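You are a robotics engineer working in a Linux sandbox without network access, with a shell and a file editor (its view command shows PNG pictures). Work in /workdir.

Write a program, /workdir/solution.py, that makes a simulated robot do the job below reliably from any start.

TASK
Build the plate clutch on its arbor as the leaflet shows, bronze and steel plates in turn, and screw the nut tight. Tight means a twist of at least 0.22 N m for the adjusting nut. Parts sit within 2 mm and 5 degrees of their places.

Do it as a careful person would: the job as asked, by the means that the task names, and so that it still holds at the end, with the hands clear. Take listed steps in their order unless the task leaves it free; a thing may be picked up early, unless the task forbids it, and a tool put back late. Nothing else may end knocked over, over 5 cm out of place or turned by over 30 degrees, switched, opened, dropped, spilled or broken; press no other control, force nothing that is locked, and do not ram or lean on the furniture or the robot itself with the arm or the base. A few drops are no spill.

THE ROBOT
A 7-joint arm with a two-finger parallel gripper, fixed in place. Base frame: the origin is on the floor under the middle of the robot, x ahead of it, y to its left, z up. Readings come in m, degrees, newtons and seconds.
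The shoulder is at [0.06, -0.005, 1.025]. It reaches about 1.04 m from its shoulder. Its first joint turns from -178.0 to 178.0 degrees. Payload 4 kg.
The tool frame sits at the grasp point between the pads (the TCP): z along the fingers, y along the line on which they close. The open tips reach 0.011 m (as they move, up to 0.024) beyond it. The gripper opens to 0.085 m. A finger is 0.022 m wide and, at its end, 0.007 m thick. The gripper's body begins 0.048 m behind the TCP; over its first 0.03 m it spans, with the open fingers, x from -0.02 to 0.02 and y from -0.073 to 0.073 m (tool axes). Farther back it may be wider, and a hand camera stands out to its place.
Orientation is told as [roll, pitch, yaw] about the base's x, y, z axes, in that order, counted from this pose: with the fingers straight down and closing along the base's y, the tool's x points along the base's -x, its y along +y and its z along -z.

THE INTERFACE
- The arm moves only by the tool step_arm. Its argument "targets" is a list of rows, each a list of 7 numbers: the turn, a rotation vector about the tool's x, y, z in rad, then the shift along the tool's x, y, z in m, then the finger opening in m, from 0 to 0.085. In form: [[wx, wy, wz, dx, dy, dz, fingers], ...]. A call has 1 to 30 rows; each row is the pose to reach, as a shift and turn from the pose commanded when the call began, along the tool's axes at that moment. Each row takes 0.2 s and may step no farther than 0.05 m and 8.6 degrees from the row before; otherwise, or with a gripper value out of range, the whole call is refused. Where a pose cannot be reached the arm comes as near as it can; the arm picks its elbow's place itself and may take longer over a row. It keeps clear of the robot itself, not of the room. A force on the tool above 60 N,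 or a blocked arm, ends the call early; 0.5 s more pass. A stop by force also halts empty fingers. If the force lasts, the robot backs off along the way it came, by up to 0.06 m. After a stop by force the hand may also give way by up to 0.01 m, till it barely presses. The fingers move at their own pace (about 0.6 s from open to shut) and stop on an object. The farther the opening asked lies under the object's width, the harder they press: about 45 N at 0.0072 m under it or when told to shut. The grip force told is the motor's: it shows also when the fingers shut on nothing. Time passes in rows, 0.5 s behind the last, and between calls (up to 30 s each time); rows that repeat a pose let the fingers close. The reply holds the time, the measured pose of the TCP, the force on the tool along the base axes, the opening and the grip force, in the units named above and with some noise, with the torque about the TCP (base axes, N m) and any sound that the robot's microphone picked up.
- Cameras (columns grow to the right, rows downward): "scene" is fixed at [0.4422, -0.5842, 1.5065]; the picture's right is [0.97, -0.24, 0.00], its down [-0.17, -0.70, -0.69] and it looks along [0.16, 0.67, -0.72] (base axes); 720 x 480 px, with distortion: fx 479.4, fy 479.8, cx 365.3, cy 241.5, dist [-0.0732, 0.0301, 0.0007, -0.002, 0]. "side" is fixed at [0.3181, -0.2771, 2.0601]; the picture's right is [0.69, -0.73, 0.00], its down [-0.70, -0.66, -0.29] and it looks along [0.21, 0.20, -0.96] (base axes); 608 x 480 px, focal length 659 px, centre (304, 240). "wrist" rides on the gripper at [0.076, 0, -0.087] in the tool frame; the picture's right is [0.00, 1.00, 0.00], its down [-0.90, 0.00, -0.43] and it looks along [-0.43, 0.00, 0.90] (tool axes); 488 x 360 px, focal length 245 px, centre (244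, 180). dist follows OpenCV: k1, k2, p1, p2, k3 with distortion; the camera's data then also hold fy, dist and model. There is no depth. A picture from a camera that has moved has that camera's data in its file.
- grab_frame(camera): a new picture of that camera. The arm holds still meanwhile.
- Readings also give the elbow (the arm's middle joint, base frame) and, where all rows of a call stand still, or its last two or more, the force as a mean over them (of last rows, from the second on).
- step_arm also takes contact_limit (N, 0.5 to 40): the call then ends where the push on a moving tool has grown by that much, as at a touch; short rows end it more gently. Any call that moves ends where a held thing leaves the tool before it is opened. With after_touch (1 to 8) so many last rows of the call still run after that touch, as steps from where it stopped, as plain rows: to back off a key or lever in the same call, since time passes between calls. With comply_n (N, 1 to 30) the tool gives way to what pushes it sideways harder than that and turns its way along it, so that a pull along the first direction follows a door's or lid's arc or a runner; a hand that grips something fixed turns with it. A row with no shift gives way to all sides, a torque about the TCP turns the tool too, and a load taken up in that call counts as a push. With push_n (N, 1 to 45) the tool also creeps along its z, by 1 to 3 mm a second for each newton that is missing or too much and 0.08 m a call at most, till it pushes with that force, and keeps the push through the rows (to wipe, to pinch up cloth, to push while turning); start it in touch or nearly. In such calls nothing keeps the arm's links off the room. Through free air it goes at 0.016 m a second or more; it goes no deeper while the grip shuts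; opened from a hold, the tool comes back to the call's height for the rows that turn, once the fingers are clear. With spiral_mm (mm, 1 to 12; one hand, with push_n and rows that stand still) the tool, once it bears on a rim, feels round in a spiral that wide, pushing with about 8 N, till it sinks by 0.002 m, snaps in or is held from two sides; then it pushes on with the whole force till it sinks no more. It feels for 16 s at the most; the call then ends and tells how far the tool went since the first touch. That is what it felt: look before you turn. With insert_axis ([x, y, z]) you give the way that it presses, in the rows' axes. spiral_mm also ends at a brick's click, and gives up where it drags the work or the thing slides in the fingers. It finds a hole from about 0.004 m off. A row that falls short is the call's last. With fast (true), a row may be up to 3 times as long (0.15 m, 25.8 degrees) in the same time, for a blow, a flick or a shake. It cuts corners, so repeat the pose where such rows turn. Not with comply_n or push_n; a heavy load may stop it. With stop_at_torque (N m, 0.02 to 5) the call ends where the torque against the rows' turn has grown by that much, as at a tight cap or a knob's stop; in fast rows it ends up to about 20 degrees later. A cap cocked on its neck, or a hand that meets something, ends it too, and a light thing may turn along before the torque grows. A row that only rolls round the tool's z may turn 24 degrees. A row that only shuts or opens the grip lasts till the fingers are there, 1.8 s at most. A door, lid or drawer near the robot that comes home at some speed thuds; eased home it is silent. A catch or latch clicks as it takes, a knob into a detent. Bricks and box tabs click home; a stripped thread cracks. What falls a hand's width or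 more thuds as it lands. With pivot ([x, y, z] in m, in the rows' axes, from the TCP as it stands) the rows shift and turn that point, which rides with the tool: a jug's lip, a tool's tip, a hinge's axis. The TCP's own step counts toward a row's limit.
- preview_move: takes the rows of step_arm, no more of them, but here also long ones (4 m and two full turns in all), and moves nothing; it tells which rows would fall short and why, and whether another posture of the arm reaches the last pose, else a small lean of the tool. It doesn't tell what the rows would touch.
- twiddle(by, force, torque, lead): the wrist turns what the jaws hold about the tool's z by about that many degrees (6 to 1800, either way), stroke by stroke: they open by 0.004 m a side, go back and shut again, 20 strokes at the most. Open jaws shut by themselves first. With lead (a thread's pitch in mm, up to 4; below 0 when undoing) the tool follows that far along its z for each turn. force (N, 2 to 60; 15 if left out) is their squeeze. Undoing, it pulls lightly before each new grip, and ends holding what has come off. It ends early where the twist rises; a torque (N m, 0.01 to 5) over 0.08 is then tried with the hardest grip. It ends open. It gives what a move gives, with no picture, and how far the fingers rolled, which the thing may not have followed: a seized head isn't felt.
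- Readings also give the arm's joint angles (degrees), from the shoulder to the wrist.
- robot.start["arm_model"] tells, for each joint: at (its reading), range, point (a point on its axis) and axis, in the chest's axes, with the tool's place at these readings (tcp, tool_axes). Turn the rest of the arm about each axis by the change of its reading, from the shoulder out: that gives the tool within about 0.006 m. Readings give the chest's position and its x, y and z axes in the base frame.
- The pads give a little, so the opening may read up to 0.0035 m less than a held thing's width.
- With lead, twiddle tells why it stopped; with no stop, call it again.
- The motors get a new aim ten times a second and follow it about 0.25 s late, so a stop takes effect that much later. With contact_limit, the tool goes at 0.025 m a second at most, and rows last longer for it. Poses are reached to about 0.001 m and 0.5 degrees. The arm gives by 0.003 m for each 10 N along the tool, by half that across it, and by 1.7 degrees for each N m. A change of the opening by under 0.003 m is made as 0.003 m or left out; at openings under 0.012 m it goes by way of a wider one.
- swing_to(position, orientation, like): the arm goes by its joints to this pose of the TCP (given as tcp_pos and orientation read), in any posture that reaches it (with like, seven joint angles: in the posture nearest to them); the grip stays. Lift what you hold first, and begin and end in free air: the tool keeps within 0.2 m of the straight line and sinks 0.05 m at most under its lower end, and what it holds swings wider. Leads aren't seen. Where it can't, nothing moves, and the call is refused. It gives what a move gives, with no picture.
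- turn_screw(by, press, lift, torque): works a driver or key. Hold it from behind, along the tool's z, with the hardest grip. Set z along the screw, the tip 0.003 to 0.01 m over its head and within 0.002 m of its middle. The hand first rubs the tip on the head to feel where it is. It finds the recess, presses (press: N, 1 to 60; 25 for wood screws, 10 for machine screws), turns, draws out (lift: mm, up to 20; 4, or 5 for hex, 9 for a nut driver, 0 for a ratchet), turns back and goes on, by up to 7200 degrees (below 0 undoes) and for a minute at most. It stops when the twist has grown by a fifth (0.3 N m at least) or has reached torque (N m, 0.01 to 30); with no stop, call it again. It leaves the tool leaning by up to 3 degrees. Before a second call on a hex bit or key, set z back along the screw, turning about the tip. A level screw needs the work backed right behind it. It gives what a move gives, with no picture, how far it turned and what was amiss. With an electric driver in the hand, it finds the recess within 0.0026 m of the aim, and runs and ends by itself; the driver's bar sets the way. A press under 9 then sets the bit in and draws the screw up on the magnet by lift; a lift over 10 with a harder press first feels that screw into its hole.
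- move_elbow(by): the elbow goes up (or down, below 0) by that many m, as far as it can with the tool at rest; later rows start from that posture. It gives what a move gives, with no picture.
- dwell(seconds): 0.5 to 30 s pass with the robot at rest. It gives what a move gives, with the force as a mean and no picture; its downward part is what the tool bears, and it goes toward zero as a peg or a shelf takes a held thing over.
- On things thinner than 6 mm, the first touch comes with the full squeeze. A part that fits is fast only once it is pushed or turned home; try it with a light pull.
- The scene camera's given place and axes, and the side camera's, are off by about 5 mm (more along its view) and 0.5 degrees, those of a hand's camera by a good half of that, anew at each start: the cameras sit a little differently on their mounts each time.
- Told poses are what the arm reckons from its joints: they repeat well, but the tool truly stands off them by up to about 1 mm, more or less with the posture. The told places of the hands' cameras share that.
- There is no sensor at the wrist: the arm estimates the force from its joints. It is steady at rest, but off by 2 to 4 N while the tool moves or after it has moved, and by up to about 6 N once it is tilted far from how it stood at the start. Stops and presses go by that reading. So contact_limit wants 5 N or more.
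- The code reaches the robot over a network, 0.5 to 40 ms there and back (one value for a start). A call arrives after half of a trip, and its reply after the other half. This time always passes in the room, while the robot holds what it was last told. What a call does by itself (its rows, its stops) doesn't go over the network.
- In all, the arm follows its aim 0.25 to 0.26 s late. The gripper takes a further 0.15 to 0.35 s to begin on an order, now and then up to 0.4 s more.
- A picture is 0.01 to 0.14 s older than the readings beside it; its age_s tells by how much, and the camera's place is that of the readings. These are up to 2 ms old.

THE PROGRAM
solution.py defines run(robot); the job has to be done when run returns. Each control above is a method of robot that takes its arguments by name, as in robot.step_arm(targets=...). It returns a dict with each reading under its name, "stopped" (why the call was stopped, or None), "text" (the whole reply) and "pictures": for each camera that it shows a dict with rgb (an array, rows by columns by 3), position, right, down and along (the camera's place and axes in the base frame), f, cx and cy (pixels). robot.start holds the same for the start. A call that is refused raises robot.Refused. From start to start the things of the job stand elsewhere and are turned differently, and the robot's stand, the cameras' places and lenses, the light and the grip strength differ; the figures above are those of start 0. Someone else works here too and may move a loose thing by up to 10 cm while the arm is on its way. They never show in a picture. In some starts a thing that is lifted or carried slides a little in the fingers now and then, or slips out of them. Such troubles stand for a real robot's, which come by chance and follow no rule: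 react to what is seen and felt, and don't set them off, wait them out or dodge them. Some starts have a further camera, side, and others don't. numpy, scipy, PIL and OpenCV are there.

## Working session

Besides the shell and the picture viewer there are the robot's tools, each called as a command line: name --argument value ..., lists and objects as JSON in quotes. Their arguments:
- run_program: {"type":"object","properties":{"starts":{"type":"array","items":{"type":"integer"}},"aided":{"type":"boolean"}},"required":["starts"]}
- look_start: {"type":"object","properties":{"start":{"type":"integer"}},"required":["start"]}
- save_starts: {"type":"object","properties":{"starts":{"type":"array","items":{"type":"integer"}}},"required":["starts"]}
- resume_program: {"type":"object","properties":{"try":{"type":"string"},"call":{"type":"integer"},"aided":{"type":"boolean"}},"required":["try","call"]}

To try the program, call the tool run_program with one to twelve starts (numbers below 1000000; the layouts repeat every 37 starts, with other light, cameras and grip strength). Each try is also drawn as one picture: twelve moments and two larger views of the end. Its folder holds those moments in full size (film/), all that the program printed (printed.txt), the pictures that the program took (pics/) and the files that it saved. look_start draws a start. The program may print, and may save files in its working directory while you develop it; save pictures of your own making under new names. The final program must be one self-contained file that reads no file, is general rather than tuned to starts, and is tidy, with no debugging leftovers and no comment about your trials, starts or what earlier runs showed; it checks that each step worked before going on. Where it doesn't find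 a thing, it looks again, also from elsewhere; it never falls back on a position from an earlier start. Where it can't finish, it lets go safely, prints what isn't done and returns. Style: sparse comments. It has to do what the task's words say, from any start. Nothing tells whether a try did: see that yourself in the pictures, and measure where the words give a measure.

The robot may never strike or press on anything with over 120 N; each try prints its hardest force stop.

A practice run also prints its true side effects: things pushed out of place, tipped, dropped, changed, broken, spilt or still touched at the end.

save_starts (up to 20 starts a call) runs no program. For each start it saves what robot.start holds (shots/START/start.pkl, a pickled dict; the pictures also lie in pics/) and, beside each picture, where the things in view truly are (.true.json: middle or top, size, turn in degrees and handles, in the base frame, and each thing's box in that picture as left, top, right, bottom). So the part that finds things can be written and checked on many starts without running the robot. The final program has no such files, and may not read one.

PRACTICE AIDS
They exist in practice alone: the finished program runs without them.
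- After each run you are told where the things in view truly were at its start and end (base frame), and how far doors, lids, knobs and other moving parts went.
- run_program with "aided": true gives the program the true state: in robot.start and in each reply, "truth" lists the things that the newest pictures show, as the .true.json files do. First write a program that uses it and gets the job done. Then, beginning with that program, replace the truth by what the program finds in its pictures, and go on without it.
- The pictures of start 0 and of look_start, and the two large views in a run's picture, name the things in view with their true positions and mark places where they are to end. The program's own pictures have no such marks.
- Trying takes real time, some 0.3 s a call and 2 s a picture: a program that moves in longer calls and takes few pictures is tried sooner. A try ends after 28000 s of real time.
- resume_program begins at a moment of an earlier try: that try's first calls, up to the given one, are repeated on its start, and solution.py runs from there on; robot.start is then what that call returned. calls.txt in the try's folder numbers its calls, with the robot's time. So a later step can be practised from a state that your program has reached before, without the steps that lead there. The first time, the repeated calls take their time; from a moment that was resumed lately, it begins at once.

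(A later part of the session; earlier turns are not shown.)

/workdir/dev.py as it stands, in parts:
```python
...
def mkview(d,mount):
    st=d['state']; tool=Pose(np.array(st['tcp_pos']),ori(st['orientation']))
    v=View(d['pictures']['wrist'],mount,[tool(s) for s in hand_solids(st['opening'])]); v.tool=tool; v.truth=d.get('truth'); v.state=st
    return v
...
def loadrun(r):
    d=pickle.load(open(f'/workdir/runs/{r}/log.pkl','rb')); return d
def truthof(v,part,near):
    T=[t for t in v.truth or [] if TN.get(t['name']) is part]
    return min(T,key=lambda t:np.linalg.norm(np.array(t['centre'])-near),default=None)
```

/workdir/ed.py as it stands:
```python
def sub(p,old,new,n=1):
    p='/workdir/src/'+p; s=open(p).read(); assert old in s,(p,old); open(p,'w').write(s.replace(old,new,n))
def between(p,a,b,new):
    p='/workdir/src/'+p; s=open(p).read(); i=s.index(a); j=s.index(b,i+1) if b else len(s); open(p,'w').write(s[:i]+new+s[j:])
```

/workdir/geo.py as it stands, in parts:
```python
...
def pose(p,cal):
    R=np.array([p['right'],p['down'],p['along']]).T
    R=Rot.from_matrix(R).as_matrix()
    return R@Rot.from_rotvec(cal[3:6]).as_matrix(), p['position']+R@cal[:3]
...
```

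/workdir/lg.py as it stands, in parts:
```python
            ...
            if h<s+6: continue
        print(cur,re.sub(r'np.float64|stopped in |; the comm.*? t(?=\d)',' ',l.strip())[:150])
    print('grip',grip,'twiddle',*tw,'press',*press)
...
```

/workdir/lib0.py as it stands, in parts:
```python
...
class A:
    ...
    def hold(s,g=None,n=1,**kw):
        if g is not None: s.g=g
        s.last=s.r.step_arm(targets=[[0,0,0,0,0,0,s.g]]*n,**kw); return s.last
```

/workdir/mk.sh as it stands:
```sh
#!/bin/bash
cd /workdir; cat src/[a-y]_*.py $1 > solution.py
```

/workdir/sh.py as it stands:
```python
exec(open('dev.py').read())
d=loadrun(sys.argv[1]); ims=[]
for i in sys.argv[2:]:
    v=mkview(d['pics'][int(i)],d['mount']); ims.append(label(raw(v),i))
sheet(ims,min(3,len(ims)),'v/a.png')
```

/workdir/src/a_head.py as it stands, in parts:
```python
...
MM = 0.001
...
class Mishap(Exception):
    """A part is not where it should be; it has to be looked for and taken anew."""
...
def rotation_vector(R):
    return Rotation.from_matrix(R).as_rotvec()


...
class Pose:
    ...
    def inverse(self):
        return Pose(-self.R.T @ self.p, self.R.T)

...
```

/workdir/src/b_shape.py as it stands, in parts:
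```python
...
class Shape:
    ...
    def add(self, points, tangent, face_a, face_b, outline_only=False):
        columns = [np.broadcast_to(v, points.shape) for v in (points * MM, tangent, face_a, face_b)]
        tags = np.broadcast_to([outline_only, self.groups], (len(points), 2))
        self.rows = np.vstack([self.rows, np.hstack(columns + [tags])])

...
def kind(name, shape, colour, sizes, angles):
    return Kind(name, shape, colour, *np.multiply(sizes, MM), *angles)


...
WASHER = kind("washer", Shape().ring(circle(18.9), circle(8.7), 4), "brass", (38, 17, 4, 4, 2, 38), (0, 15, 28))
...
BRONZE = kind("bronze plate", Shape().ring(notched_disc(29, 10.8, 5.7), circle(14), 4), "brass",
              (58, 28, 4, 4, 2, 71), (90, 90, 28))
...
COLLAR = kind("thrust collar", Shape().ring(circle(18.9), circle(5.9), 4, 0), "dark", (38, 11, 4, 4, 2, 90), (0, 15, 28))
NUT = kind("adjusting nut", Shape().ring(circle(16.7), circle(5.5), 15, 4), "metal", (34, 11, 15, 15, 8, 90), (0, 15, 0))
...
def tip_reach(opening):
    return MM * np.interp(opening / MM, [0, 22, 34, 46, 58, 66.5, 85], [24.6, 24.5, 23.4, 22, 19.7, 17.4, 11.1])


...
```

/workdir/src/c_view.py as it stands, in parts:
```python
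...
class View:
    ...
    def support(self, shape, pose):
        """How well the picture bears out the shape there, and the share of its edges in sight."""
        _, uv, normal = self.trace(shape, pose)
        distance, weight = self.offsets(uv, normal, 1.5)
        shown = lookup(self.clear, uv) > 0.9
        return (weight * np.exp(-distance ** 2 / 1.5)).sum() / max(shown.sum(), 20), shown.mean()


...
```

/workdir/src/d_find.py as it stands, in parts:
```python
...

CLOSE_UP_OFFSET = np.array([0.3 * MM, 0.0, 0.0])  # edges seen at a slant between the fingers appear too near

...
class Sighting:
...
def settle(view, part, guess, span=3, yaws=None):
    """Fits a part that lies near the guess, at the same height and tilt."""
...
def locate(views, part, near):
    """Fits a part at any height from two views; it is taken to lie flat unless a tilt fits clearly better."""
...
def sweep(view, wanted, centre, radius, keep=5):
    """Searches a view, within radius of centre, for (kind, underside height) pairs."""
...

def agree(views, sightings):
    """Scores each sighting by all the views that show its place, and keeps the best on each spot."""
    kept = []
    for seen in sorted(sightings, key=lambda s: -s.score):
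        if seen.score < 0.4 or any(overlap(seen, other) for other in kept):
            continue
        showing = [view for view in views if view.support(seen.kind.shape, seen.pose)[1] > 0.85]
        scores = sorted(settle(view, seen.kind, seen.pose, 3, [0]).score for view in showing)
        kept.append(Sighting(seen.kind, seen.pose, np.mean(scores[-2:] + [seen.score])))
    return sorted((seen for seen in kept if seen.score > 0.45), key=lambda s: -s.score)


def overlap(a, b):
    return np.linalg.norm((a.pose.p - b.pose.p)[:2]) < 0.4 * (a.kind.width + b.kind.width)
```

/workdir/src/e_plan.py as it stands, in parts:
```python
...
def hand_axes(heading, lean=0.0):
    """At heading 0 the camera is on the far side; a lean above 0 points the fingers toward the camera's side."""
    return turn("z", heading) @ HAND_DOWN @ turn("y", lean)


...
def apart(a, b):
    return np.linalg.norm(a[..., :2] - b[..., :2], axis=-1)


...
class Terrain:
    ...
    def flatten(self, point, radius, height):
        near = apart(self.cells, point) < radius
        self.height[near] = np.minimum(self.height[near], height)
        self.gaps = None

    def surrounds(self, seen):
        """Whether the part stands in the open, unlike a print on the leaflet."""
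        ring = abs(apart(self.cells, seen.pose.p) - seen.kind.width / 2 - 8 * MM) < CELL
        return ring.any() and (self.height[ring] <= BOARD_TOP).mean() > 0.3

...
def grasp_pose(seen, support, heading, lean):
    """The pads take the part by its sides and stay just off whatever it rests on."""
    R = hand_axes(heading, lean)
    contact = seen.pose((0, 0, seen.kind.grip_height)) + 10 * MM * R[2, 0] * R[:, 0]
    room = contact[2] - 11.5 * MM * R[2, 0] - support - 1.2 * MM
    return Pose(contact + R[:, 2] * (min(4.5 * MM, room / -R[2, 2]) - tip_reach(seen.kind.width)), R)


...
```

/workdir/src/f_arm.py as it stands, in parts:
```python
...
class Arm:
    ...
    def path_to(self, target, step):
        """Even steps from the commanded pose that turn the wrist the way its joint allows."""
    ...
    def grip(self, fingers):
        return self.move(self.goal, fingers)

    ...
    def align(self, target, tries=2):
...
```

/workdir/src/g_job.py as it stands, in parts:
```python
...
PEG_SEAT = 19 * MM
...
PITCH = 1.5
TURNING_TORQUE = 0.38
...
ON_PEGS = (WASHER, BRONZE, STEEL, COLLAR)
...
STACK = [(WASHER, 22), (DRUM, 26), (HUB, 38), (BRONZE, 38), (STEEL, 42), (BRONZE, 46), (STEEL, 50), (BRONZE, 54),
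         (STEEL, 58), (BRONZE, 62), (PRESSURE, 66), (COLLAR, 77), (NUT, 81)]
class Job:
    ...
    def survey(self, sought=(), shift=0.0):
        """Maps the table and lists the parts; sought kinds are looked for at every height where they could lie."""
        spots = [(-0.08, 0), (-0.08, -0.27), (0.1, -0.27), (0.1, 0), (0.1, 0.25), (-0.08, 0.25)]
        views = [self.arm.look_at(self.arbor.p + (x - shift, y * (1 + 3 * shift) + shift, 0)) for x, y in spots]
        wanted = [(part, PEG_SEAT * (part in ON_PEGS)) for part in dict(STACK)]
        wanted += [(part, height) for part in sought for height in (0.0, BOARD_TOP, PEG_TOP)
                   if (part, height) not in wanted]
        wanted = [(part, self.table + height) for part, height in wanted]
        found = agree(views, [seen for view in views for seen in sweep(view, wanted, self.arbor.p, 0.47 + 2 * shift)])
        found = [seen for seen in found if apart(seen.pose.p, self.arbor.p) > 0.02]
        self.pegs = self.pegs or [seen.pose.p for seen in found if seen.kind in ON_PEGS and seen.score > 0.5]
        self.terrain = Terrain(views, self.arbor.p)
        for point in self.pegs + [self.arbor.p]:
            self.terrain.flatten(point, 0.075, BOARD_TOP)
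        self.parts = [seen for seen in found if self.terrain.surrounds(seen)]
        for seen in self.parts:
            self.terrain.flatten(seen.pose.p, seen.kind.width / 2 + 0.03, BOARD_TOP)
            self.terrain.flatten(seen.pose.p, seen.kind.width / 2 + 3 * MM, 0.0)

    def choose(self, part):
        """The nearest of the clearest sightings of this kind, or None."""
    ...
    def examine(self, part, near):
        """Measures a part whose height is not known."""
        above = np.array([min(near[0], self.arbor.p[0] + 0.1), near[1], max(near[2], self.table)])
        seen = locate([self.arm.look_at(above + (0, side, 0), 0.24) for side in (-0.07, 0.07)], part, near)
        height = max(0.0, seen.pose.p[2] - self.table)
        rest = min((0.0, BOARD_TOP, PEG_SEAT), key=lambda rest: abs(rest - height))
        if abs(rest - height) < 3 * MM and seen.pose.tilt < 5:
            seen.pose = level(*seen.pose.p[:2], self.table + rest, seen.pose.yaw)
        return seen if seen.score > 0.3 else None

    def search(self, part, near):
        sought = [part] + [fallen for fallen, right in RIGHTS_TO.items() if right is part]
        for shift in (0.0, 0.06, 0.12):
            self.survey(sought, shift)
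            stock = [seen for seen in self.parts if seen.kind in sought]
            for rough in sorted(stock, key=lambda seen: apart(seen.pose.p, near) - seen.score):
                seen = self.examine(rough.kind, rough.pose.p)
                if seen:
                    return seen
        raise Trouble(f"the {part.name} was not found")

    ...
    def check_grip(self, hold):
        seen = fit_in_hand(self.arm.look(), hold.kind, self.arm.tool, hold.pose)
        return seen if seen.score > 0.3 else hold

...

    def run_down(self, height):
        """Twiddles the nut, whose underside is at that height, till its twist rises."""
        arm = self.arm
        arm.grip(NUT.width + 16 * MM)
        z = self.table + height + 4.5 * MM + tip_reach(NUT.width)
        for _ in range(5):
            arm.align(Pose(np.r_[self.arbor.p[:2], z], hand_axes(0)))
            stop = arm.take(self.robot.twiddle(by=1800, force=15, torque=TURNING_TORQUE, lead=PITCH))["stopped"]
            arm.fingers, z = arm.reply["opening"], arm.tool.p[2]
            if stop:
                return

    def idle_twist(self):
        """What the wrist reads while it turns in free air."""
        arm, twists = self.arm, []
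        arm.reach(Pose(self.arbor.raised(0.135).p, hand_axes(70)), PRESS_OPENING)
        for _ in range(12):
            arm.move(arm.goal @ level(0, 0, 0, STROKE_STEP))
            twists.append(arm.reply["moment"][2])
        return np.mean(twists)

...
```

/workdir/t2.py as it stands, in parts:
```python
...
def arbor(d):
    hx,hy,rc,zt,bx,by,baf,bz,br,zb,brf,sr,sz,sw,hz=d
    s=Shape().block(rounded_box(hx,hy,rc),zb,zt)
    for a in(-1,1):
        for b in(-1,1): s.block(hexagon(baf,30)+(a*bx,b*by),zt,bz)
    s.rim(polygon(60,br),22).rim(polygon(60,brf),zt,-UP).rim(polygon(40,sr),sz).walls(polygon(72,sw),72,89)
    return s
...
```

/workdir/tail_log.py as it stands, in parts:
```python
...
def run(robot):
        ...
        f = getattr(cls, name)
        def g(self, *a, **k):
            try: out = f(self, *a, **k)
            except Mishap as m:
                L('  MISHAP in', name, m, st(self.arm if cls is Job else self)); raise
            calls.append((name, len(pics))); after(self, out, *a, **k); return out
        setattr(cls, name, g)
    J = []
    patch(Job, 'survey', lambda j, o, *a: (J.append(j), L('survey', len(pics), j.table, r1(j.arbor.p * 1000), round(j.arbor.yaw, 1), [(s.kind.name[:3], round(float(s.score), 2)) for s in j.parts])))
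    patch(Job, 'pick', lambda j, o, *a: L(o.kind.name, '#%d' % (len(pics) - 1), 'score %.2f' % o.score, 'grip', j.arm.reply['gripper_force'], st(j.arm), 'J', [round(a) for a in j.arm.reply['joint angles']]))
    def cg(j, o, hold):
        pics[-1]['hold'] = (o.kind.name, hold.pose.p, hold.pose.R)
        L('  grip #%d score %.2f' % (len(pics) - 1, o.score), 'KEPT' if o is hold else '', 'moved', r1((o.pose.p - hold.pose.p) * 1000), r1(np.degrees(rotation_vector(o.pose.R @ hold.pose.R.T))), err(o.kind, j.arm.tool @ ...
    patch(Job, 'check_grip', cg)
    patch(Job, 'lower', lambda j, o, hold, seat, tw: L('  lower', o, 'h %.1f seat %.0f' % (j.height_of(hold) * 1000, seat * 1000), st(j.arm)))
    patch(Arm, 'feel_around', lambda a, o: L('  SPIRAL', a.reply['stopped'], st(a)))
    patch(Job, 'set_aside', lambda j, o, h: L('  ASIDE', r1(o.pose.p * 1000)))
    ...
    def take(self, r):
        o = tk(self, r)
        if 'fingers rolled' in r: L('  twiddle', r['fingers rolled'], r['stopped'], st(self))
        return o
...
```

View /workdir/runs/044_start45/film.png

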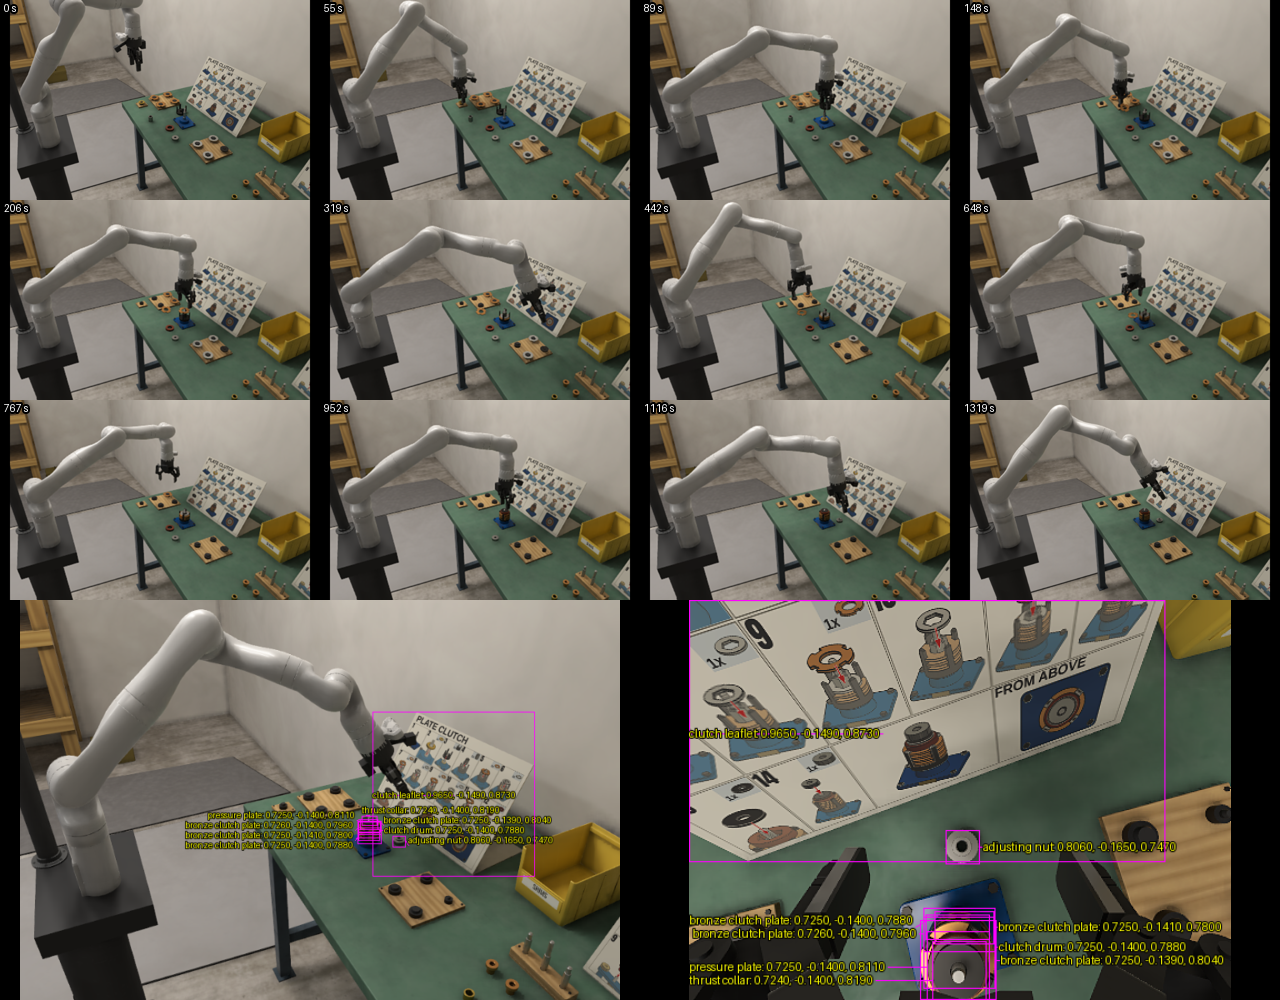

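```bash
cd /workdir; for d in runs/030_* runs/034_* runs/041_*; do awk -v D=$(basename $d) '/^INSTALL/{cur=$2} /^[a-z].* grip .* p\[/{match($0,/p\[[^]]*\]/); pk=substr($0,RSTART,RLENGTH)} /left the tool/{ if (cur!="adjusting" || !tw) {match($0,/p\[[^]]*\]/); print D, cur, pk, "->", substr($0,RSTART,RLENGTH)}} /twiddle/{tw=1} /EXAMINE.*err/{print "      ", substr($0,1,150)}' $d/log.txt; done | sed 's/np.float64//' | cut -c1-140
```

```text
030_start24 adjusting p[485.5, -165.6, 867.5] -> p[565.9, -36.1, 786.6]
         EXAMINE #58 ((0.82), [566.0, -35.7, 739.0], 'err [1.0, 0.3, -0.5] yaw 0.0 tilt 0.0/0')
030_start25 bronze p[532.6, -60.6, 877.8] -> p[629.1, 59.0, 808.0]
         EXAMINE #29 ((0.76), [630.0, 58.2, 758.9], 'err [-1.0, 0.2, -0.1] yaw 0.2 tilt 0.0/0')
030_start29 steel p[771.7, 259.1, 856.1] -> p[769.7, -138.1, 856.1]
         EXAMINE #44 ((0.78), [770.0, -139.8, 754.6], 'err [0.0, 0.2, -4.4] yaw -0.2 tilt 0.0/0')
030_start29 adjusting p[701.6, -301.0, 866.0] -> p[629.2, 12.4, 866.2]
         EXAMINE #67 ((0.78), [644.4, -54.7, 738.7], 'err [1.4, 0.3, -0.8] yaw 0.0 tilt 0.0/0')
         EXAMINE #23 ((0.61), [489.2, -91.7, 739.5], 'err [0.2, -0.7, 0.0] yaw -0.3 tilt 0.0/0')
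034_start31 bronze p[671.6, 59.0, 856.3] -> p[624.2, -140.2, 856.8]
034_start32 bronze p[531.9, -325.2, 858.7] -> p[624.8, 158.0, 857.7]
         EXAMINE #43 ((0.7), [623.6, 157.8, 758.4], 'err [1.6, 0.8, -0.6] yaw -0.4 tilt 0.0/0')
         EXAMINE #50 ((0.77), [554.7, -56.5, 741.1], 'err [-0.3, -0.5, 1.6] yaw -0.2 tilt 0.0/0')
         EXAMINE #51 ((0.68), [584.5, -470.2, 738.9], 'err [-0.5, -1.2, -0.6] yaw 0.2 tilt 0.0/0')
034_start39 bronze p[700.1, -87.6, 877.7] -> p[577.9, 156.6, 856.8]
         EXAMINE #29 ((0.82), [580.3, 157.5, 758.1], 'err [-0.7, -0.5, -0.9] yaw -0.5 tilt 0.0/0')
034_start41 drum p[537.8, 279.7, 860.2] -> p[555.8, 118.5, 781.2]
         EXAMINE #23 ((0.64), [554.9, 119.9, 739.8], 'err [-0.1, -0.1, 0.3] yaw 0.4 tilt 0.0/0')
034_start41 adjusting p[719.0, -275.1, 860.9] -> p[758.2, -100.6, 867.3]
         EXAMINE #66 ((0.76), [785.5, -136.4, 739.8], 'err [-0.5, 0.6, 0.3] yaw 0.0 tilt 0.0/180')
034_start41 adjusting p[719.0, -275.1, 860.9] -> p[785.7, -136.8, 792.5]
         EXAMINE #75 ((0.77), [783.2, -129.9, 739.8], 'err [-0.8, 0.1, 0.3] yaw 0.0 tilt 0.0/180')
         EXAMINE #51 pressure plate ((0.73), [502.1, -23.1, 740.1], 'err [2.1, -0.1, 0.6] yaw 0.3 tilt 0.0/0')
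041_start48 thrust p[720.4, -375.6, 779.9] -> p[720.2, -375.7, 858.1]
         EXAMINE #66 thrust collar ((0.49), [755.4, -401.2, 746.0], 'err [2.1, -0.3, -1.1] yaw 0.0 tilt 18.7/22')
         EXAMINE #27 hub ((0.52), [615.1, 132.7, 739.5], 'err [-0.9, 0.7, -0.5] yaw 0.8 tilt 0.0/0')
041_start53 drum p[518.2, -57.0, 760.5] -> p[518.2, -56.9, 860.7]
         EXAMINE #23 drum ((0.59), [514.8, -55.7, 739.3], 'err [-1.2, 0.3, -0.2] yaw -0.4 tilt 0.0/0')
041_start53 adjusting p[603.8, -276.7, 766.9] -> p[615.7, -80.9, 868.1]
         EXAMINE #66 adjusting nut ((0.77), [619.7, -134.8, 749.3], 'err [-0.3, -0.8, 0.8] yaw 0.0 tilt 0.0/0')
041_start54 adjusting p[690.5, -0.3, 767.4] -> p[653.2, -73.1, 846.1]
         EXAMINE #51 pressure plate ((0.7), [806.7, -205.9, 739.6], 'err [0.7, 0.1, 0.1] yaw 0.3 tilt 0.0/0')
```

```bash
cd /workdir; cat runs/044_start61/log.txt | cut -c1-260; python3 sh.py 044_start61 13 14 15 16 19 22; cat dev.py
```

```text
    stop: stopped in row 12: the force on the tool changed by as much as was ask t30 p[676.3, -39.9, 854.1] h0 l0 F[-0.6, 0.2, 0.2] o0.0
survey 12 0.7395 [675.4, -40.4, 739.5] -0.3 [('ste', 0.9), ('was', 0.89), ('ste', 0.87), ('ste', 0.86), ('thr', 0.83), ('adj', 0.82), ('bro', 0.81), ('bro', 0.79), ('bro', 0.76), ('bro', 0.75), ('pre', 0.71), ('dru', 0.68), ('hub', 0.68)]
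INSTALL washer
washer #12 score 0.91 grip 26.5 t59 p[538.1, 230.0, 778.8] h-0 l0 F[-0.2, -0.3, -0.5] o37.6 J [27, 47, 3, 88, -4, 45, -22]
  EXAMINE #15 washer None
  inspect #15 None
survey 22 0.7395 [675.4, -40.4, 739.5] -0.3 [('ste', 0.9), ('ste', 0.87), ('ste', 0.87), ('thr', 0.85), ('adj', 0.83), ('bro', 0.81), ('bro', 0.8), ('bro', 0.76), ('bro', 0.75), ('pre', 0.72), ('dru', 0.68), ('hub', 0.66)]
survey 28 0.7395 [675.4, -40.4, 739.5] -0.3 [('ste', 0.9), ('ste', 0.89), ('thr', 0.88), ('ste', 0.85), ('adj', 0.79), ('bro', 0.75), ('bro', 0.75), ('bro', 0.75), ('pre', 0.71), ('bro', 0.7), ('dru', 0.63), ('hub', 0.59)]
survey 34 0.7395 [675.4, -40.4, 739.5] -0.3 [('thr', 0.91), ('ste', 0.88), ('ste', 0.86), ('adj', 0.83), ('ste', 0.83), ('bro', 0.82), ('bro', 0.76), ('bro', 0.73), ('bro', 0.72), ('pre', 0.67), ('hub', 0.62), ('dru', 0.58)]
import pickle,glob,sys,os
for f in sorted(glob.glob('/workdir/src/[a-y]_*.py')): exec(compile(open(f).read(),f,'exec'))
def ori(o): return Rotation.from_euler('xyz',o,degrees=True).as_matrix()@np.diag([-1.,1,-1])
def loadv(f,mount):
    d=pickle.load(open(f,'rb')); st=d['state']; tool=Pose(np.array(st['tcp_pos']),ori(st['orientation']))
    hand=[tool(s) for s in hand_solids(st['opening'])] if 'hand_solids' in globals() else []
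    v=View(d['pictures']['wrist'],mount,hand); v.tool=tool; v.truth=d.get('truth'); v.state=st
    return v
def overlay(v,items,sc=4,half=70,centre=None,mask=False):
    c=np.round(v.project(items[0][1].p if centre is None else centre)).astype(int)
    M=np.float32([[-sc,0,sc*(c[0]+half)],[0,-sc,sc*(c[1]+half)]])
    rgb=v.rgb[...,::-1].copy()
    if mask: rgb[...,2]+=60*(1-v.clear)
    im=cv2.warpAffine(np.clip(rgb,0,255).astype(np.uint8),M,(2*half*sc,2*half*sc),flags=cv2.INTER_CUBIC)
    for sh,pose in items:
        _,uv,n=v.trace(sh,pose)
        for q in uv@M[:,:2].T+M[:,2]: cv2.circle(im,(int(round(q[0])),int(round(q[1]))),1,(255,0,255),-1)
    return im
def sheet(ims,cols,out):
    ims=list(ims)
    while len(ims)%cols: ims.append(ims[0]*0)
    cv2.imwrite(out,np.vstack([np.hstack(ims[i:i+cols]) for i in range(0,len(ims),cols)]))
def label(im,t): cv2.putText(im,t,(3,14),0,0.5,(0,255,255),1); return im
def arbor_truth(s):
    import json
    for f in glob.glob(f'/workdir/shots/{s%37}/pics/*.true.json'):
        d=json.load(open(f)); d=d if isinstance(d,list) else d.get('things',list(d.values())[0])
        for t in d:
            if t['name']=='clutch washer': return np.round((np.array(t['centre'][:2])+[0.137,-0.27])/0.005)*0.005
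np.set_printoptions(suppress=True,linewidth=200,precision=2)
KN={'washer':WASHER,'drum':DRUM,'hub':HUB,'b':BRONZE,'s':STEEL,'press':PRESSURE,'collar':COLLAR,'nut':NUT}
TN={'clutch washer':WASHER,'clutch drum':DRUM,'clutch hub':HUB,'bronze clutch plate':BRONZE,'steel clutch plate':STEEL,'pressure plate':PRESSURE,'thrust collar':COLLAR,'adjusting nut':NUT}
NAMES='washer drum hub b0 s1 b2 s3 b4 s5 b6 press collar nut'.split()
def kn(n): return KN.get(n) or KN[n[0]]
def tpose(t): return level(*t['centre'][:2],t['foot_top_z'][0],t['yaw']-90)
def calib(s):
    m=np.zeros(6); V=[loadv(f'/workdir/runs/010_start{s}/cal{i}.pkl',m) for i in range(4)]; P=level(*arbor_truth(s),0.74)
    ms=[.003]*3+[.008]*3
    P=refine(V,ARBOR,P,[.002,.002,.0001,0,0,.01],ms,(8,7,6,5,4,3,3,2,2,1.5,1.5,1.5))
    return m,P
def cals(): return pickle.load(open('/workdir/cal.pkl','rb'))
def mkview(d,mount):
    st=d['state']; tool=Pose(np.array(st['tcp_pos']),ori(st['orientation']))
    v=View(d['pictures']['wrist'],mount,[tool(s) for s in hand_solids(st['opening'])]); v.tool=tool; v.truth=d.get('truth'); v.state=st
    return v
def raw(v): return np.ascontiguousarray(v.rgb[::-1,::-1,::-1]).astype(np.uint8)
def alltruth(pics):
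    T={}
    for p in pics:
        for t in p['truth'] or []: T[(t['name'],round(t['centre'][0],2),round(t['centre'][1],2))]=t
    return list(T.values())
KINDS={k.name:k for k,_ in STACK}
def loadrun(r):
    d=pickle.load(open(f'/workdir/runs/{r}/log.pkl','rb')); return d
def truthof(v,part,near):
    T=[t for t in v.truth or [] if TN.get(t['name']) is part]
    return min(T,key=lambda t:np.linalg.norm(np.array(t['centre'])-near),default=None)
```

View /workdir/v/a.png

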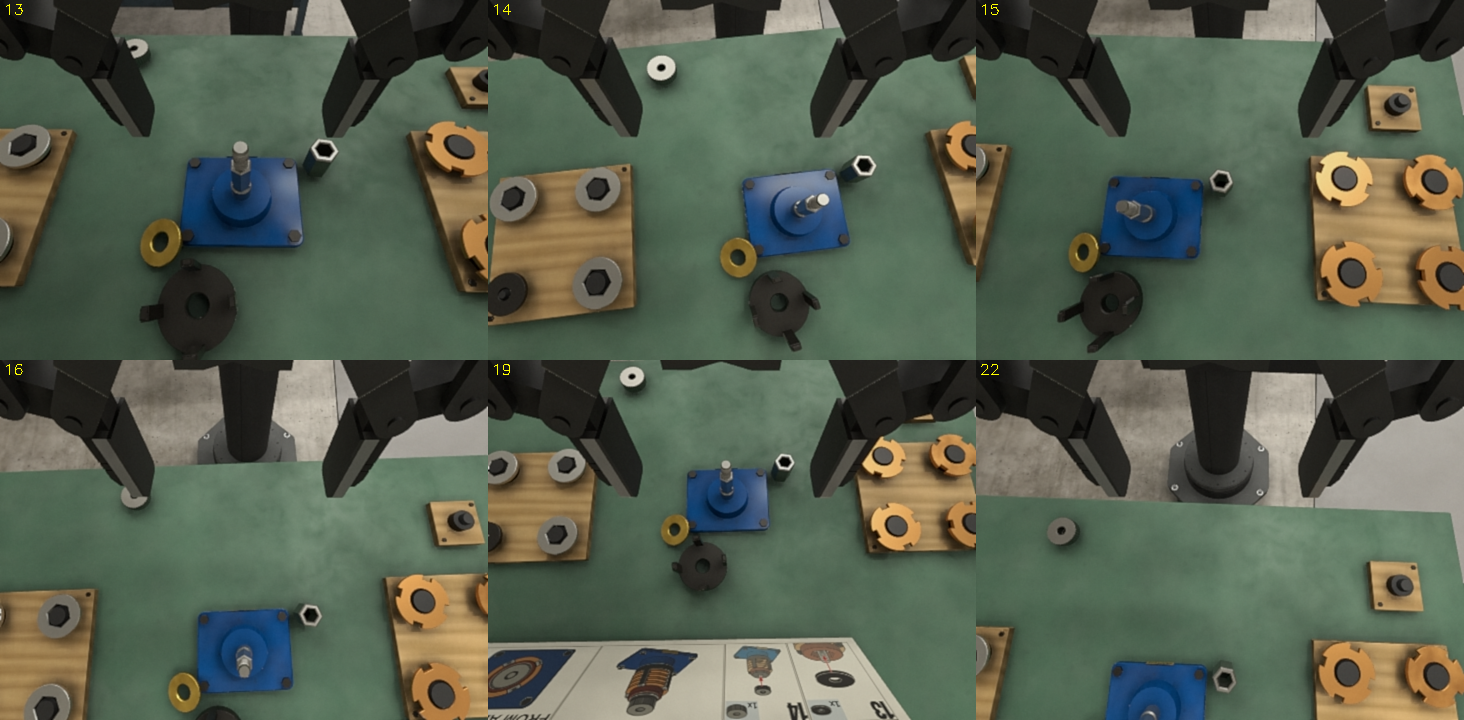

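```bash
cd /workdir; cat > t23.py <<'E'
exec(open('dev.py').read())
d=loadrun('044_start61'); A=d['arbor'][0]
V=[mkview(d['pics'][i],d['mount']) for i in range(16,22)]
for v in V:
    S=sweep(v,[(WASHER,A[2]+h) for h in (0,.01,.025)],A,.47)
    print([(np.round(s.pose.p*1000).tolist(),round(float(s.score),2)) for s in sorted(S,key=lambda s:-s.score)[:4]])
V=[mkview(d['pics'][i],d['mount']) for i in (14,15)]
s=locate(V,WASHER,np.array([.714,-.106,.74])); print(s.pose.p,s.pose.tilt,s.score,truthof(V[0],WASHER,s.pose.p))
E
python3 t23.py
```

```text
[([717.0, -109.0, 740.0], 0.55), ([713.0, -107.0, 750.0], 0.51), ([709.0, -105.0, 765.0], 0.41), ([626.0, 151.0, 765.0], 0.22)]
[([710.0, -120.0, 765.0], 0.51), ([714.0, -110.0, 750.0], 0.47), ([717.0, -104.0, 740.0], 0.42), ([620.0, -285.0, 740.0], 0.18)]
[([720.0, -119.0, 765.0], 0.61), ([717.0, -109.0, 750.0], 0.57), ([714.0, -103.0, 740.0], 0.48), ([628.0, -277.0, 740.0], 0.17)]
[([712.0, -107.0, 740.0], 0.54), ([715.0, -106.0, 750.0], 0.52), ([719.0, -104.0, 765.0], 0.46), ([627.0, 266.0, 750.0], 0.28)]
[([545.0, 231.0, 765.0], 0.29), ([640.0, 250.0, 765.0], 0.27), ([632.0, 166.0, 765.0], 0.27), ([728.0, 246.0, 765.0], 0.25)]
[([532.0, 231.0, 750.0], 0.29), ([537.0, 229.0, 765.0], 0.28), ([636.0, 249.0, 765.0], 0.24), ([530.0, 229.0, 740.0], 0.23)]
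[ 0.71 -0.1   0.74] 16.991485248714497 0.6509426742260273 {'name': 'clutch washer', 'centre': [0.714, -0.106, 0.748], 'size': [0.038, 0.038, 0.004], 'yaw': 117.0, 'tilt': 161, 'foot_top_z': [0.739, 0.758]}
```

```bash
cd /workdir; cat ed.py; cat > e4.py <<'E'
exec(open('ed.py').read())
between('d_find','def agree(','def overlap(','''def agree(views, sightings):
    """Scores each sighting by all the views that show its place, and keeps the best on each spot."""
    scored, kept = [], []
    for seen in sorted(sightings, key=lambda s: -s.score):
        if seen.score > FAINT and not any(overlap(seen, other) and other.score > seen.score for other in scored):
            showing = [view for view in views if view.support(seen.kind.shape, seen.pose)[1] > 0.85]
            scores = sorted(settle(view, seen.kind, seen.pose, 3, [0]).score for view in showing)
            scored.append(Sighting(seen.kind, seen.pose, np.mean(scores[-2:] + [seen.score])))
    for seen in sorted(scored, key=lambda s: -s.score):
        if seen.score > FAINT and not any(overlap(seen, other) for other in kept):
            kept.append(seen)
    return kept


''')
sub('d_find','CLOSE_UP_OFFSET = ','FAINT, CLEAR = 0.3, 0.45\nCLOSE_UP_OFFSET = ')
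sub('g_job','''        self.parts = [seen for seen in found if self.terrain.surrounds(seen)]
''','''        found = [seen for seen in found if self.terrain.surrounds(seen)]
        self.parts = [seen for seen in found if seen.score > CLEAR]
''')
sub('g_job','''            self.terrain.flatten(seen.pose.p, seen.kind.width / 2 + 3 * MM, 0.0)
''','''            self.terrain.flatten(seen.pose.p, seen.kind.width / 2 + 3 * MM, 0.0)
        return [seen for seen in found if seen.kind in sought]
''')
sub('g_job','''        """Maps the table and lists the parts; sought kinds are looked for at every height where they could lie."""''',
'''        """Maps the table and lists the parts. Returns even faint sightings of the sought kinds, at any height."""''')
sub('g_job','''            self.survey(sought, shift)
            stock = [seen for seen in self.parts if seen.kind in sought]
            for rough in sorted(stock, key=lambda seen: apart(seen.pose.p, near) - seen.score):
                seen = self.examine(rough.kind, rough.pose.p)
                if seen:
                    return seen
''','''            stock = sorted(self.survey(sought, shift), key=lambda seen: apart(seen.pose.p, near) / 2 - seen.score)
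            for rough in stock[:4]:
                seen = self.examine(rough.kind, rough.pose.p)
                if seen and max(seen.score, rough.score) > CLEAR:
                    return seen
''')
sub('g_job','return seen if seen.score > 0.3 else None','return seen if seen.score > FAINT else None')
sub('g_job','return seen if seen.score > 0.3 else hold','return seen if seen.score > FAINT else hold')
sub('e_plan','''    """The pads take the part by its sides and stay just off whatever it rests on."""
''','''    """The pads take the part by its sides. They stay just off what it rests on, or brush that for a thin part."""
''')
sub('e_plan','''    room = contact[2] - 11.5 * MM * R[2, 0] - support - 1.2 * MM
''','''    room = contact[2] - 11.5 * MM * R[2, 0] - support - MM * (1.2 if seen.kind.height > 5 * MM else -1.5)
''')
between('g_job','    def run_down(','    def idle_twist(','''    def run_down(self, height):
        """Twiddles the nut, whose underside is at that height, till its twist rises or it has to be down."""
        arm, seat = self.arm, dict(STACK)[NUT] * MM
        arm.grip(NUT.width + 16 * MM)
        for _ in range(5):
            z = self.table + max(height, seat) + 4.5 * MM + tip_reach(NUT.width)
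            arm.align(Pose(np.r_[self.arbor.p[:2], z], hand_axes(0)))
            turns = max(height - seat, 0.0) / (PITCH * MM) + 0.5
            reply = arm.take(self.robot.twiddle(by=min(1800, 360 * turns), force=15, torque=TURNING_TORQUE, lead=PITCH))
            arm.fingers = reply["opening"]
            height -= reply["fingers rolled"] / 360 * PITCH * MM
            if reply["stopped"] or height < seat - 0.5 * MM:
                return

''')
E
python3 e4.py; grep -n "surrounds\|def survey" src/*; sed -i "s/patch(Job, 'survey', lambda j, o, \*a:/patch(Job, 'survey', lambda j, o, *a:/" tail_log.py
```

```text
def sub(p,old,new,n=1):
    p='/workdir/src/'+p; s=open(p).read(); assert old in s,(p,old); open(p,'w').write(s.replace(old,new,n))
def between(p,a,b,new):
    p='/workdir/src/'+p; s=open(p).read(); i=s.index(a); j=s.index(b,i+1) if b else len(s); open(p,'w').write(s[:i]+new+s[j:])
src/e_plan.py:79:    def surrounds(self, seen):
src/g_job.py:61:    def survey(self, sought=(), shift=0.0):
src/g_job.py:75:        self.parts = [seen for seen in found if self.terrain.surrounds(seen)]Traceback (most recent call last):
  File "/workdir/e4.py", line 2, in <module>
    between('d_find','def agree(','def overlap(','''def agree(views, sightings):
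    ~~~~~~~^^^^^^^^^^^^^^^^^^^^^^^^^^^^^^^^^^^^^^^^^^^^^^^^^^^^^^^^^^^^^^^^^^^^^
        """Scores each sighting by all the views that show its place, and keeps the best on each spot."""
        ^^^^^^^^^^^^^^^^^^^^^^^^^^^^^^^^^^^^^^^^^^^^^^^^^^^^^^^^^^^^^^^^^^^^^^^^^^^^^^^^^^^^^^^^^^^^^^^^^
    ...<11 lines>...
    
    
    ''')
    ^^^^
  File "<string>", line 4, in between
FileNotFoundError: [Errno 2] No such file or directory: '/workdir/src/d_find'
```

```bash
cd /workdir; sed -i "s#p='/workdir/src/'+p;#p='/workdir/src/'+p+('' if p.endswith('.py') else '.py');#" ed.py; python3 e4.py; cat > inj2.py <<'E'

_travel = Job.travel
def travel(self, target, hold=None, **k):
    if not hasattr(self, 'rng'):
        self.rng = np.random.default_rng(int(abs(self.arbor.p).sum() * 1e7)); self.tried = set()
    if hold is not None and self.done not in self.tried and apart(target.p, self.arbor.p) < .03:
        self.tried.add(self.done)
        if self.rng.random() < (.6 if hold.kind is NUT else .3):
            arm = self.arm; path = arm.path_to(target, .04); n = int(self.rng.integers(0, max(1, len(path) - 1)))
            steps = [arm.goal.inverse() @ p for p in path[:29]]
            rows = [[*map(float, rotation_vector(s.R)), *map(float, s.p), 0.0 if i < n - 2 else hold.kind.width + .008] for i, s in enumerate(steps)]
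            arm.take(self.robot.step_arm(targets=rows[:n + 3])); arm.grip(hold.kind.width + .008); arm.grip(0.0)
            raise Mishap('test drop %d/%d' % (n, len(path)))
    return _travel(self, target, hold, **k)
Job.travel = travel
E
cat tail_log.py inj2.py > tail_i.py; ./mk.sh tail_i.py; cat > t23.py <<'E'
exec(open('dev.py').read())
import time
for r,i0,kinds in [('044_start61',16,[WASHER]),('044_start47',42,[BRONZE]),('041_start48',6,[COLLAR])]:
    d=loadrun(r); A=d['arbor'][0]
    V=[mkview(d['pics'][i],d['mount']) for i in range(i0,i0+6)]
    wanted=[(p,PEG_SEAT*(p in ON_PEGS)) for p in dict(STACK)]+[(k,h) for k in kinds for h in (0,.01,.025)]
    t=time.time(); S=[s for v in V for s in sweep(v,[(k,A[2]+h) for k,h in wanted],A,.47)]; t1=time.time()
    print([(s.kind.name[:3],np.round(s.pose.p*1000).astype(int).tolist(),round(float(s.score),2)) for s in agree(V,S)],t1-t,time.time()-t1)
E
python3 t23.py
```

```text
[('ste', [631, -240, 759], 0.9), ('ste', [721, -240, 759], 0.87), ('ste', [631, -325, 759], 0.87), ('thr', [721, -325, 759], 0.85), ('adj', [489, -170, 740], 0.83), ('bro', [722, 251, 759], 0.81), ('bro', [631, 250, 759], 0.8), ('bro', [723, 158, 759], 0.76), ('bro', [630, 159, 759], 0.75), ('pre', [714, -426, 740], 0.72), ('dru', [762, -71, 740], 0.68), ('hub', [639, 31, 740], 0.66), ('was', [717, -109, 750], 0.56), ('hub', [549, 230, 740], 0.32), ('adj', [873, -242, 740], 0.3)] 3.8191092014312744 0.12768220901489258
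[('ste', [619, -339, 758], 0.87), ('adj', [692, -419, 739], 0.86), ('ste', [529, -424, 758], 0.85), ('thr', [619, -424, 758], 0.82), ('bro', [620, 150, 758], 0.81), ('pre', [551, -33, 739], 0.79), ('bro', [620, 58, 758], 0.74), ('bro', [643, -172, 749], 0.66), ('adj', [818, -336, 739], 0.56), ('thr', [532, 59, 758], 0.48), ('thr', [532, 149, 758], 0.48), ('thr', [527, -344, 758], 0.36), ('bro', [434, 130, 739], 0.32), ('hub', [556, -141, 739], 0.31)] 4.563371658325195 0.18525195121765137
[('ste', [632, -291, 759], 0.91), ('was', [540, 180, 759], 0.89), ('ste', [722, -290, 759], 0.88), ('ste', [633, -375, 759], 0.87), ('thr', [722, -375, 759], 0.83), ('adj', [550, -267, 740], 0.83), ('bro', [724, 201, 759], 0.82), ('bro', [632, 200, 759], 0.81), ('bro', [632, 109, 759], 0.77), ('bro', [725, 109, 759], 0.77), ('pre', [500, -46, 740], 0.73), ('hub', [623, 32, 740], 0.7), ('dru', [544, -161, 740], 0.68), ('hub', [834, -174, 740], 0.31)] 3.921319007873535 0.14530301094055176
```

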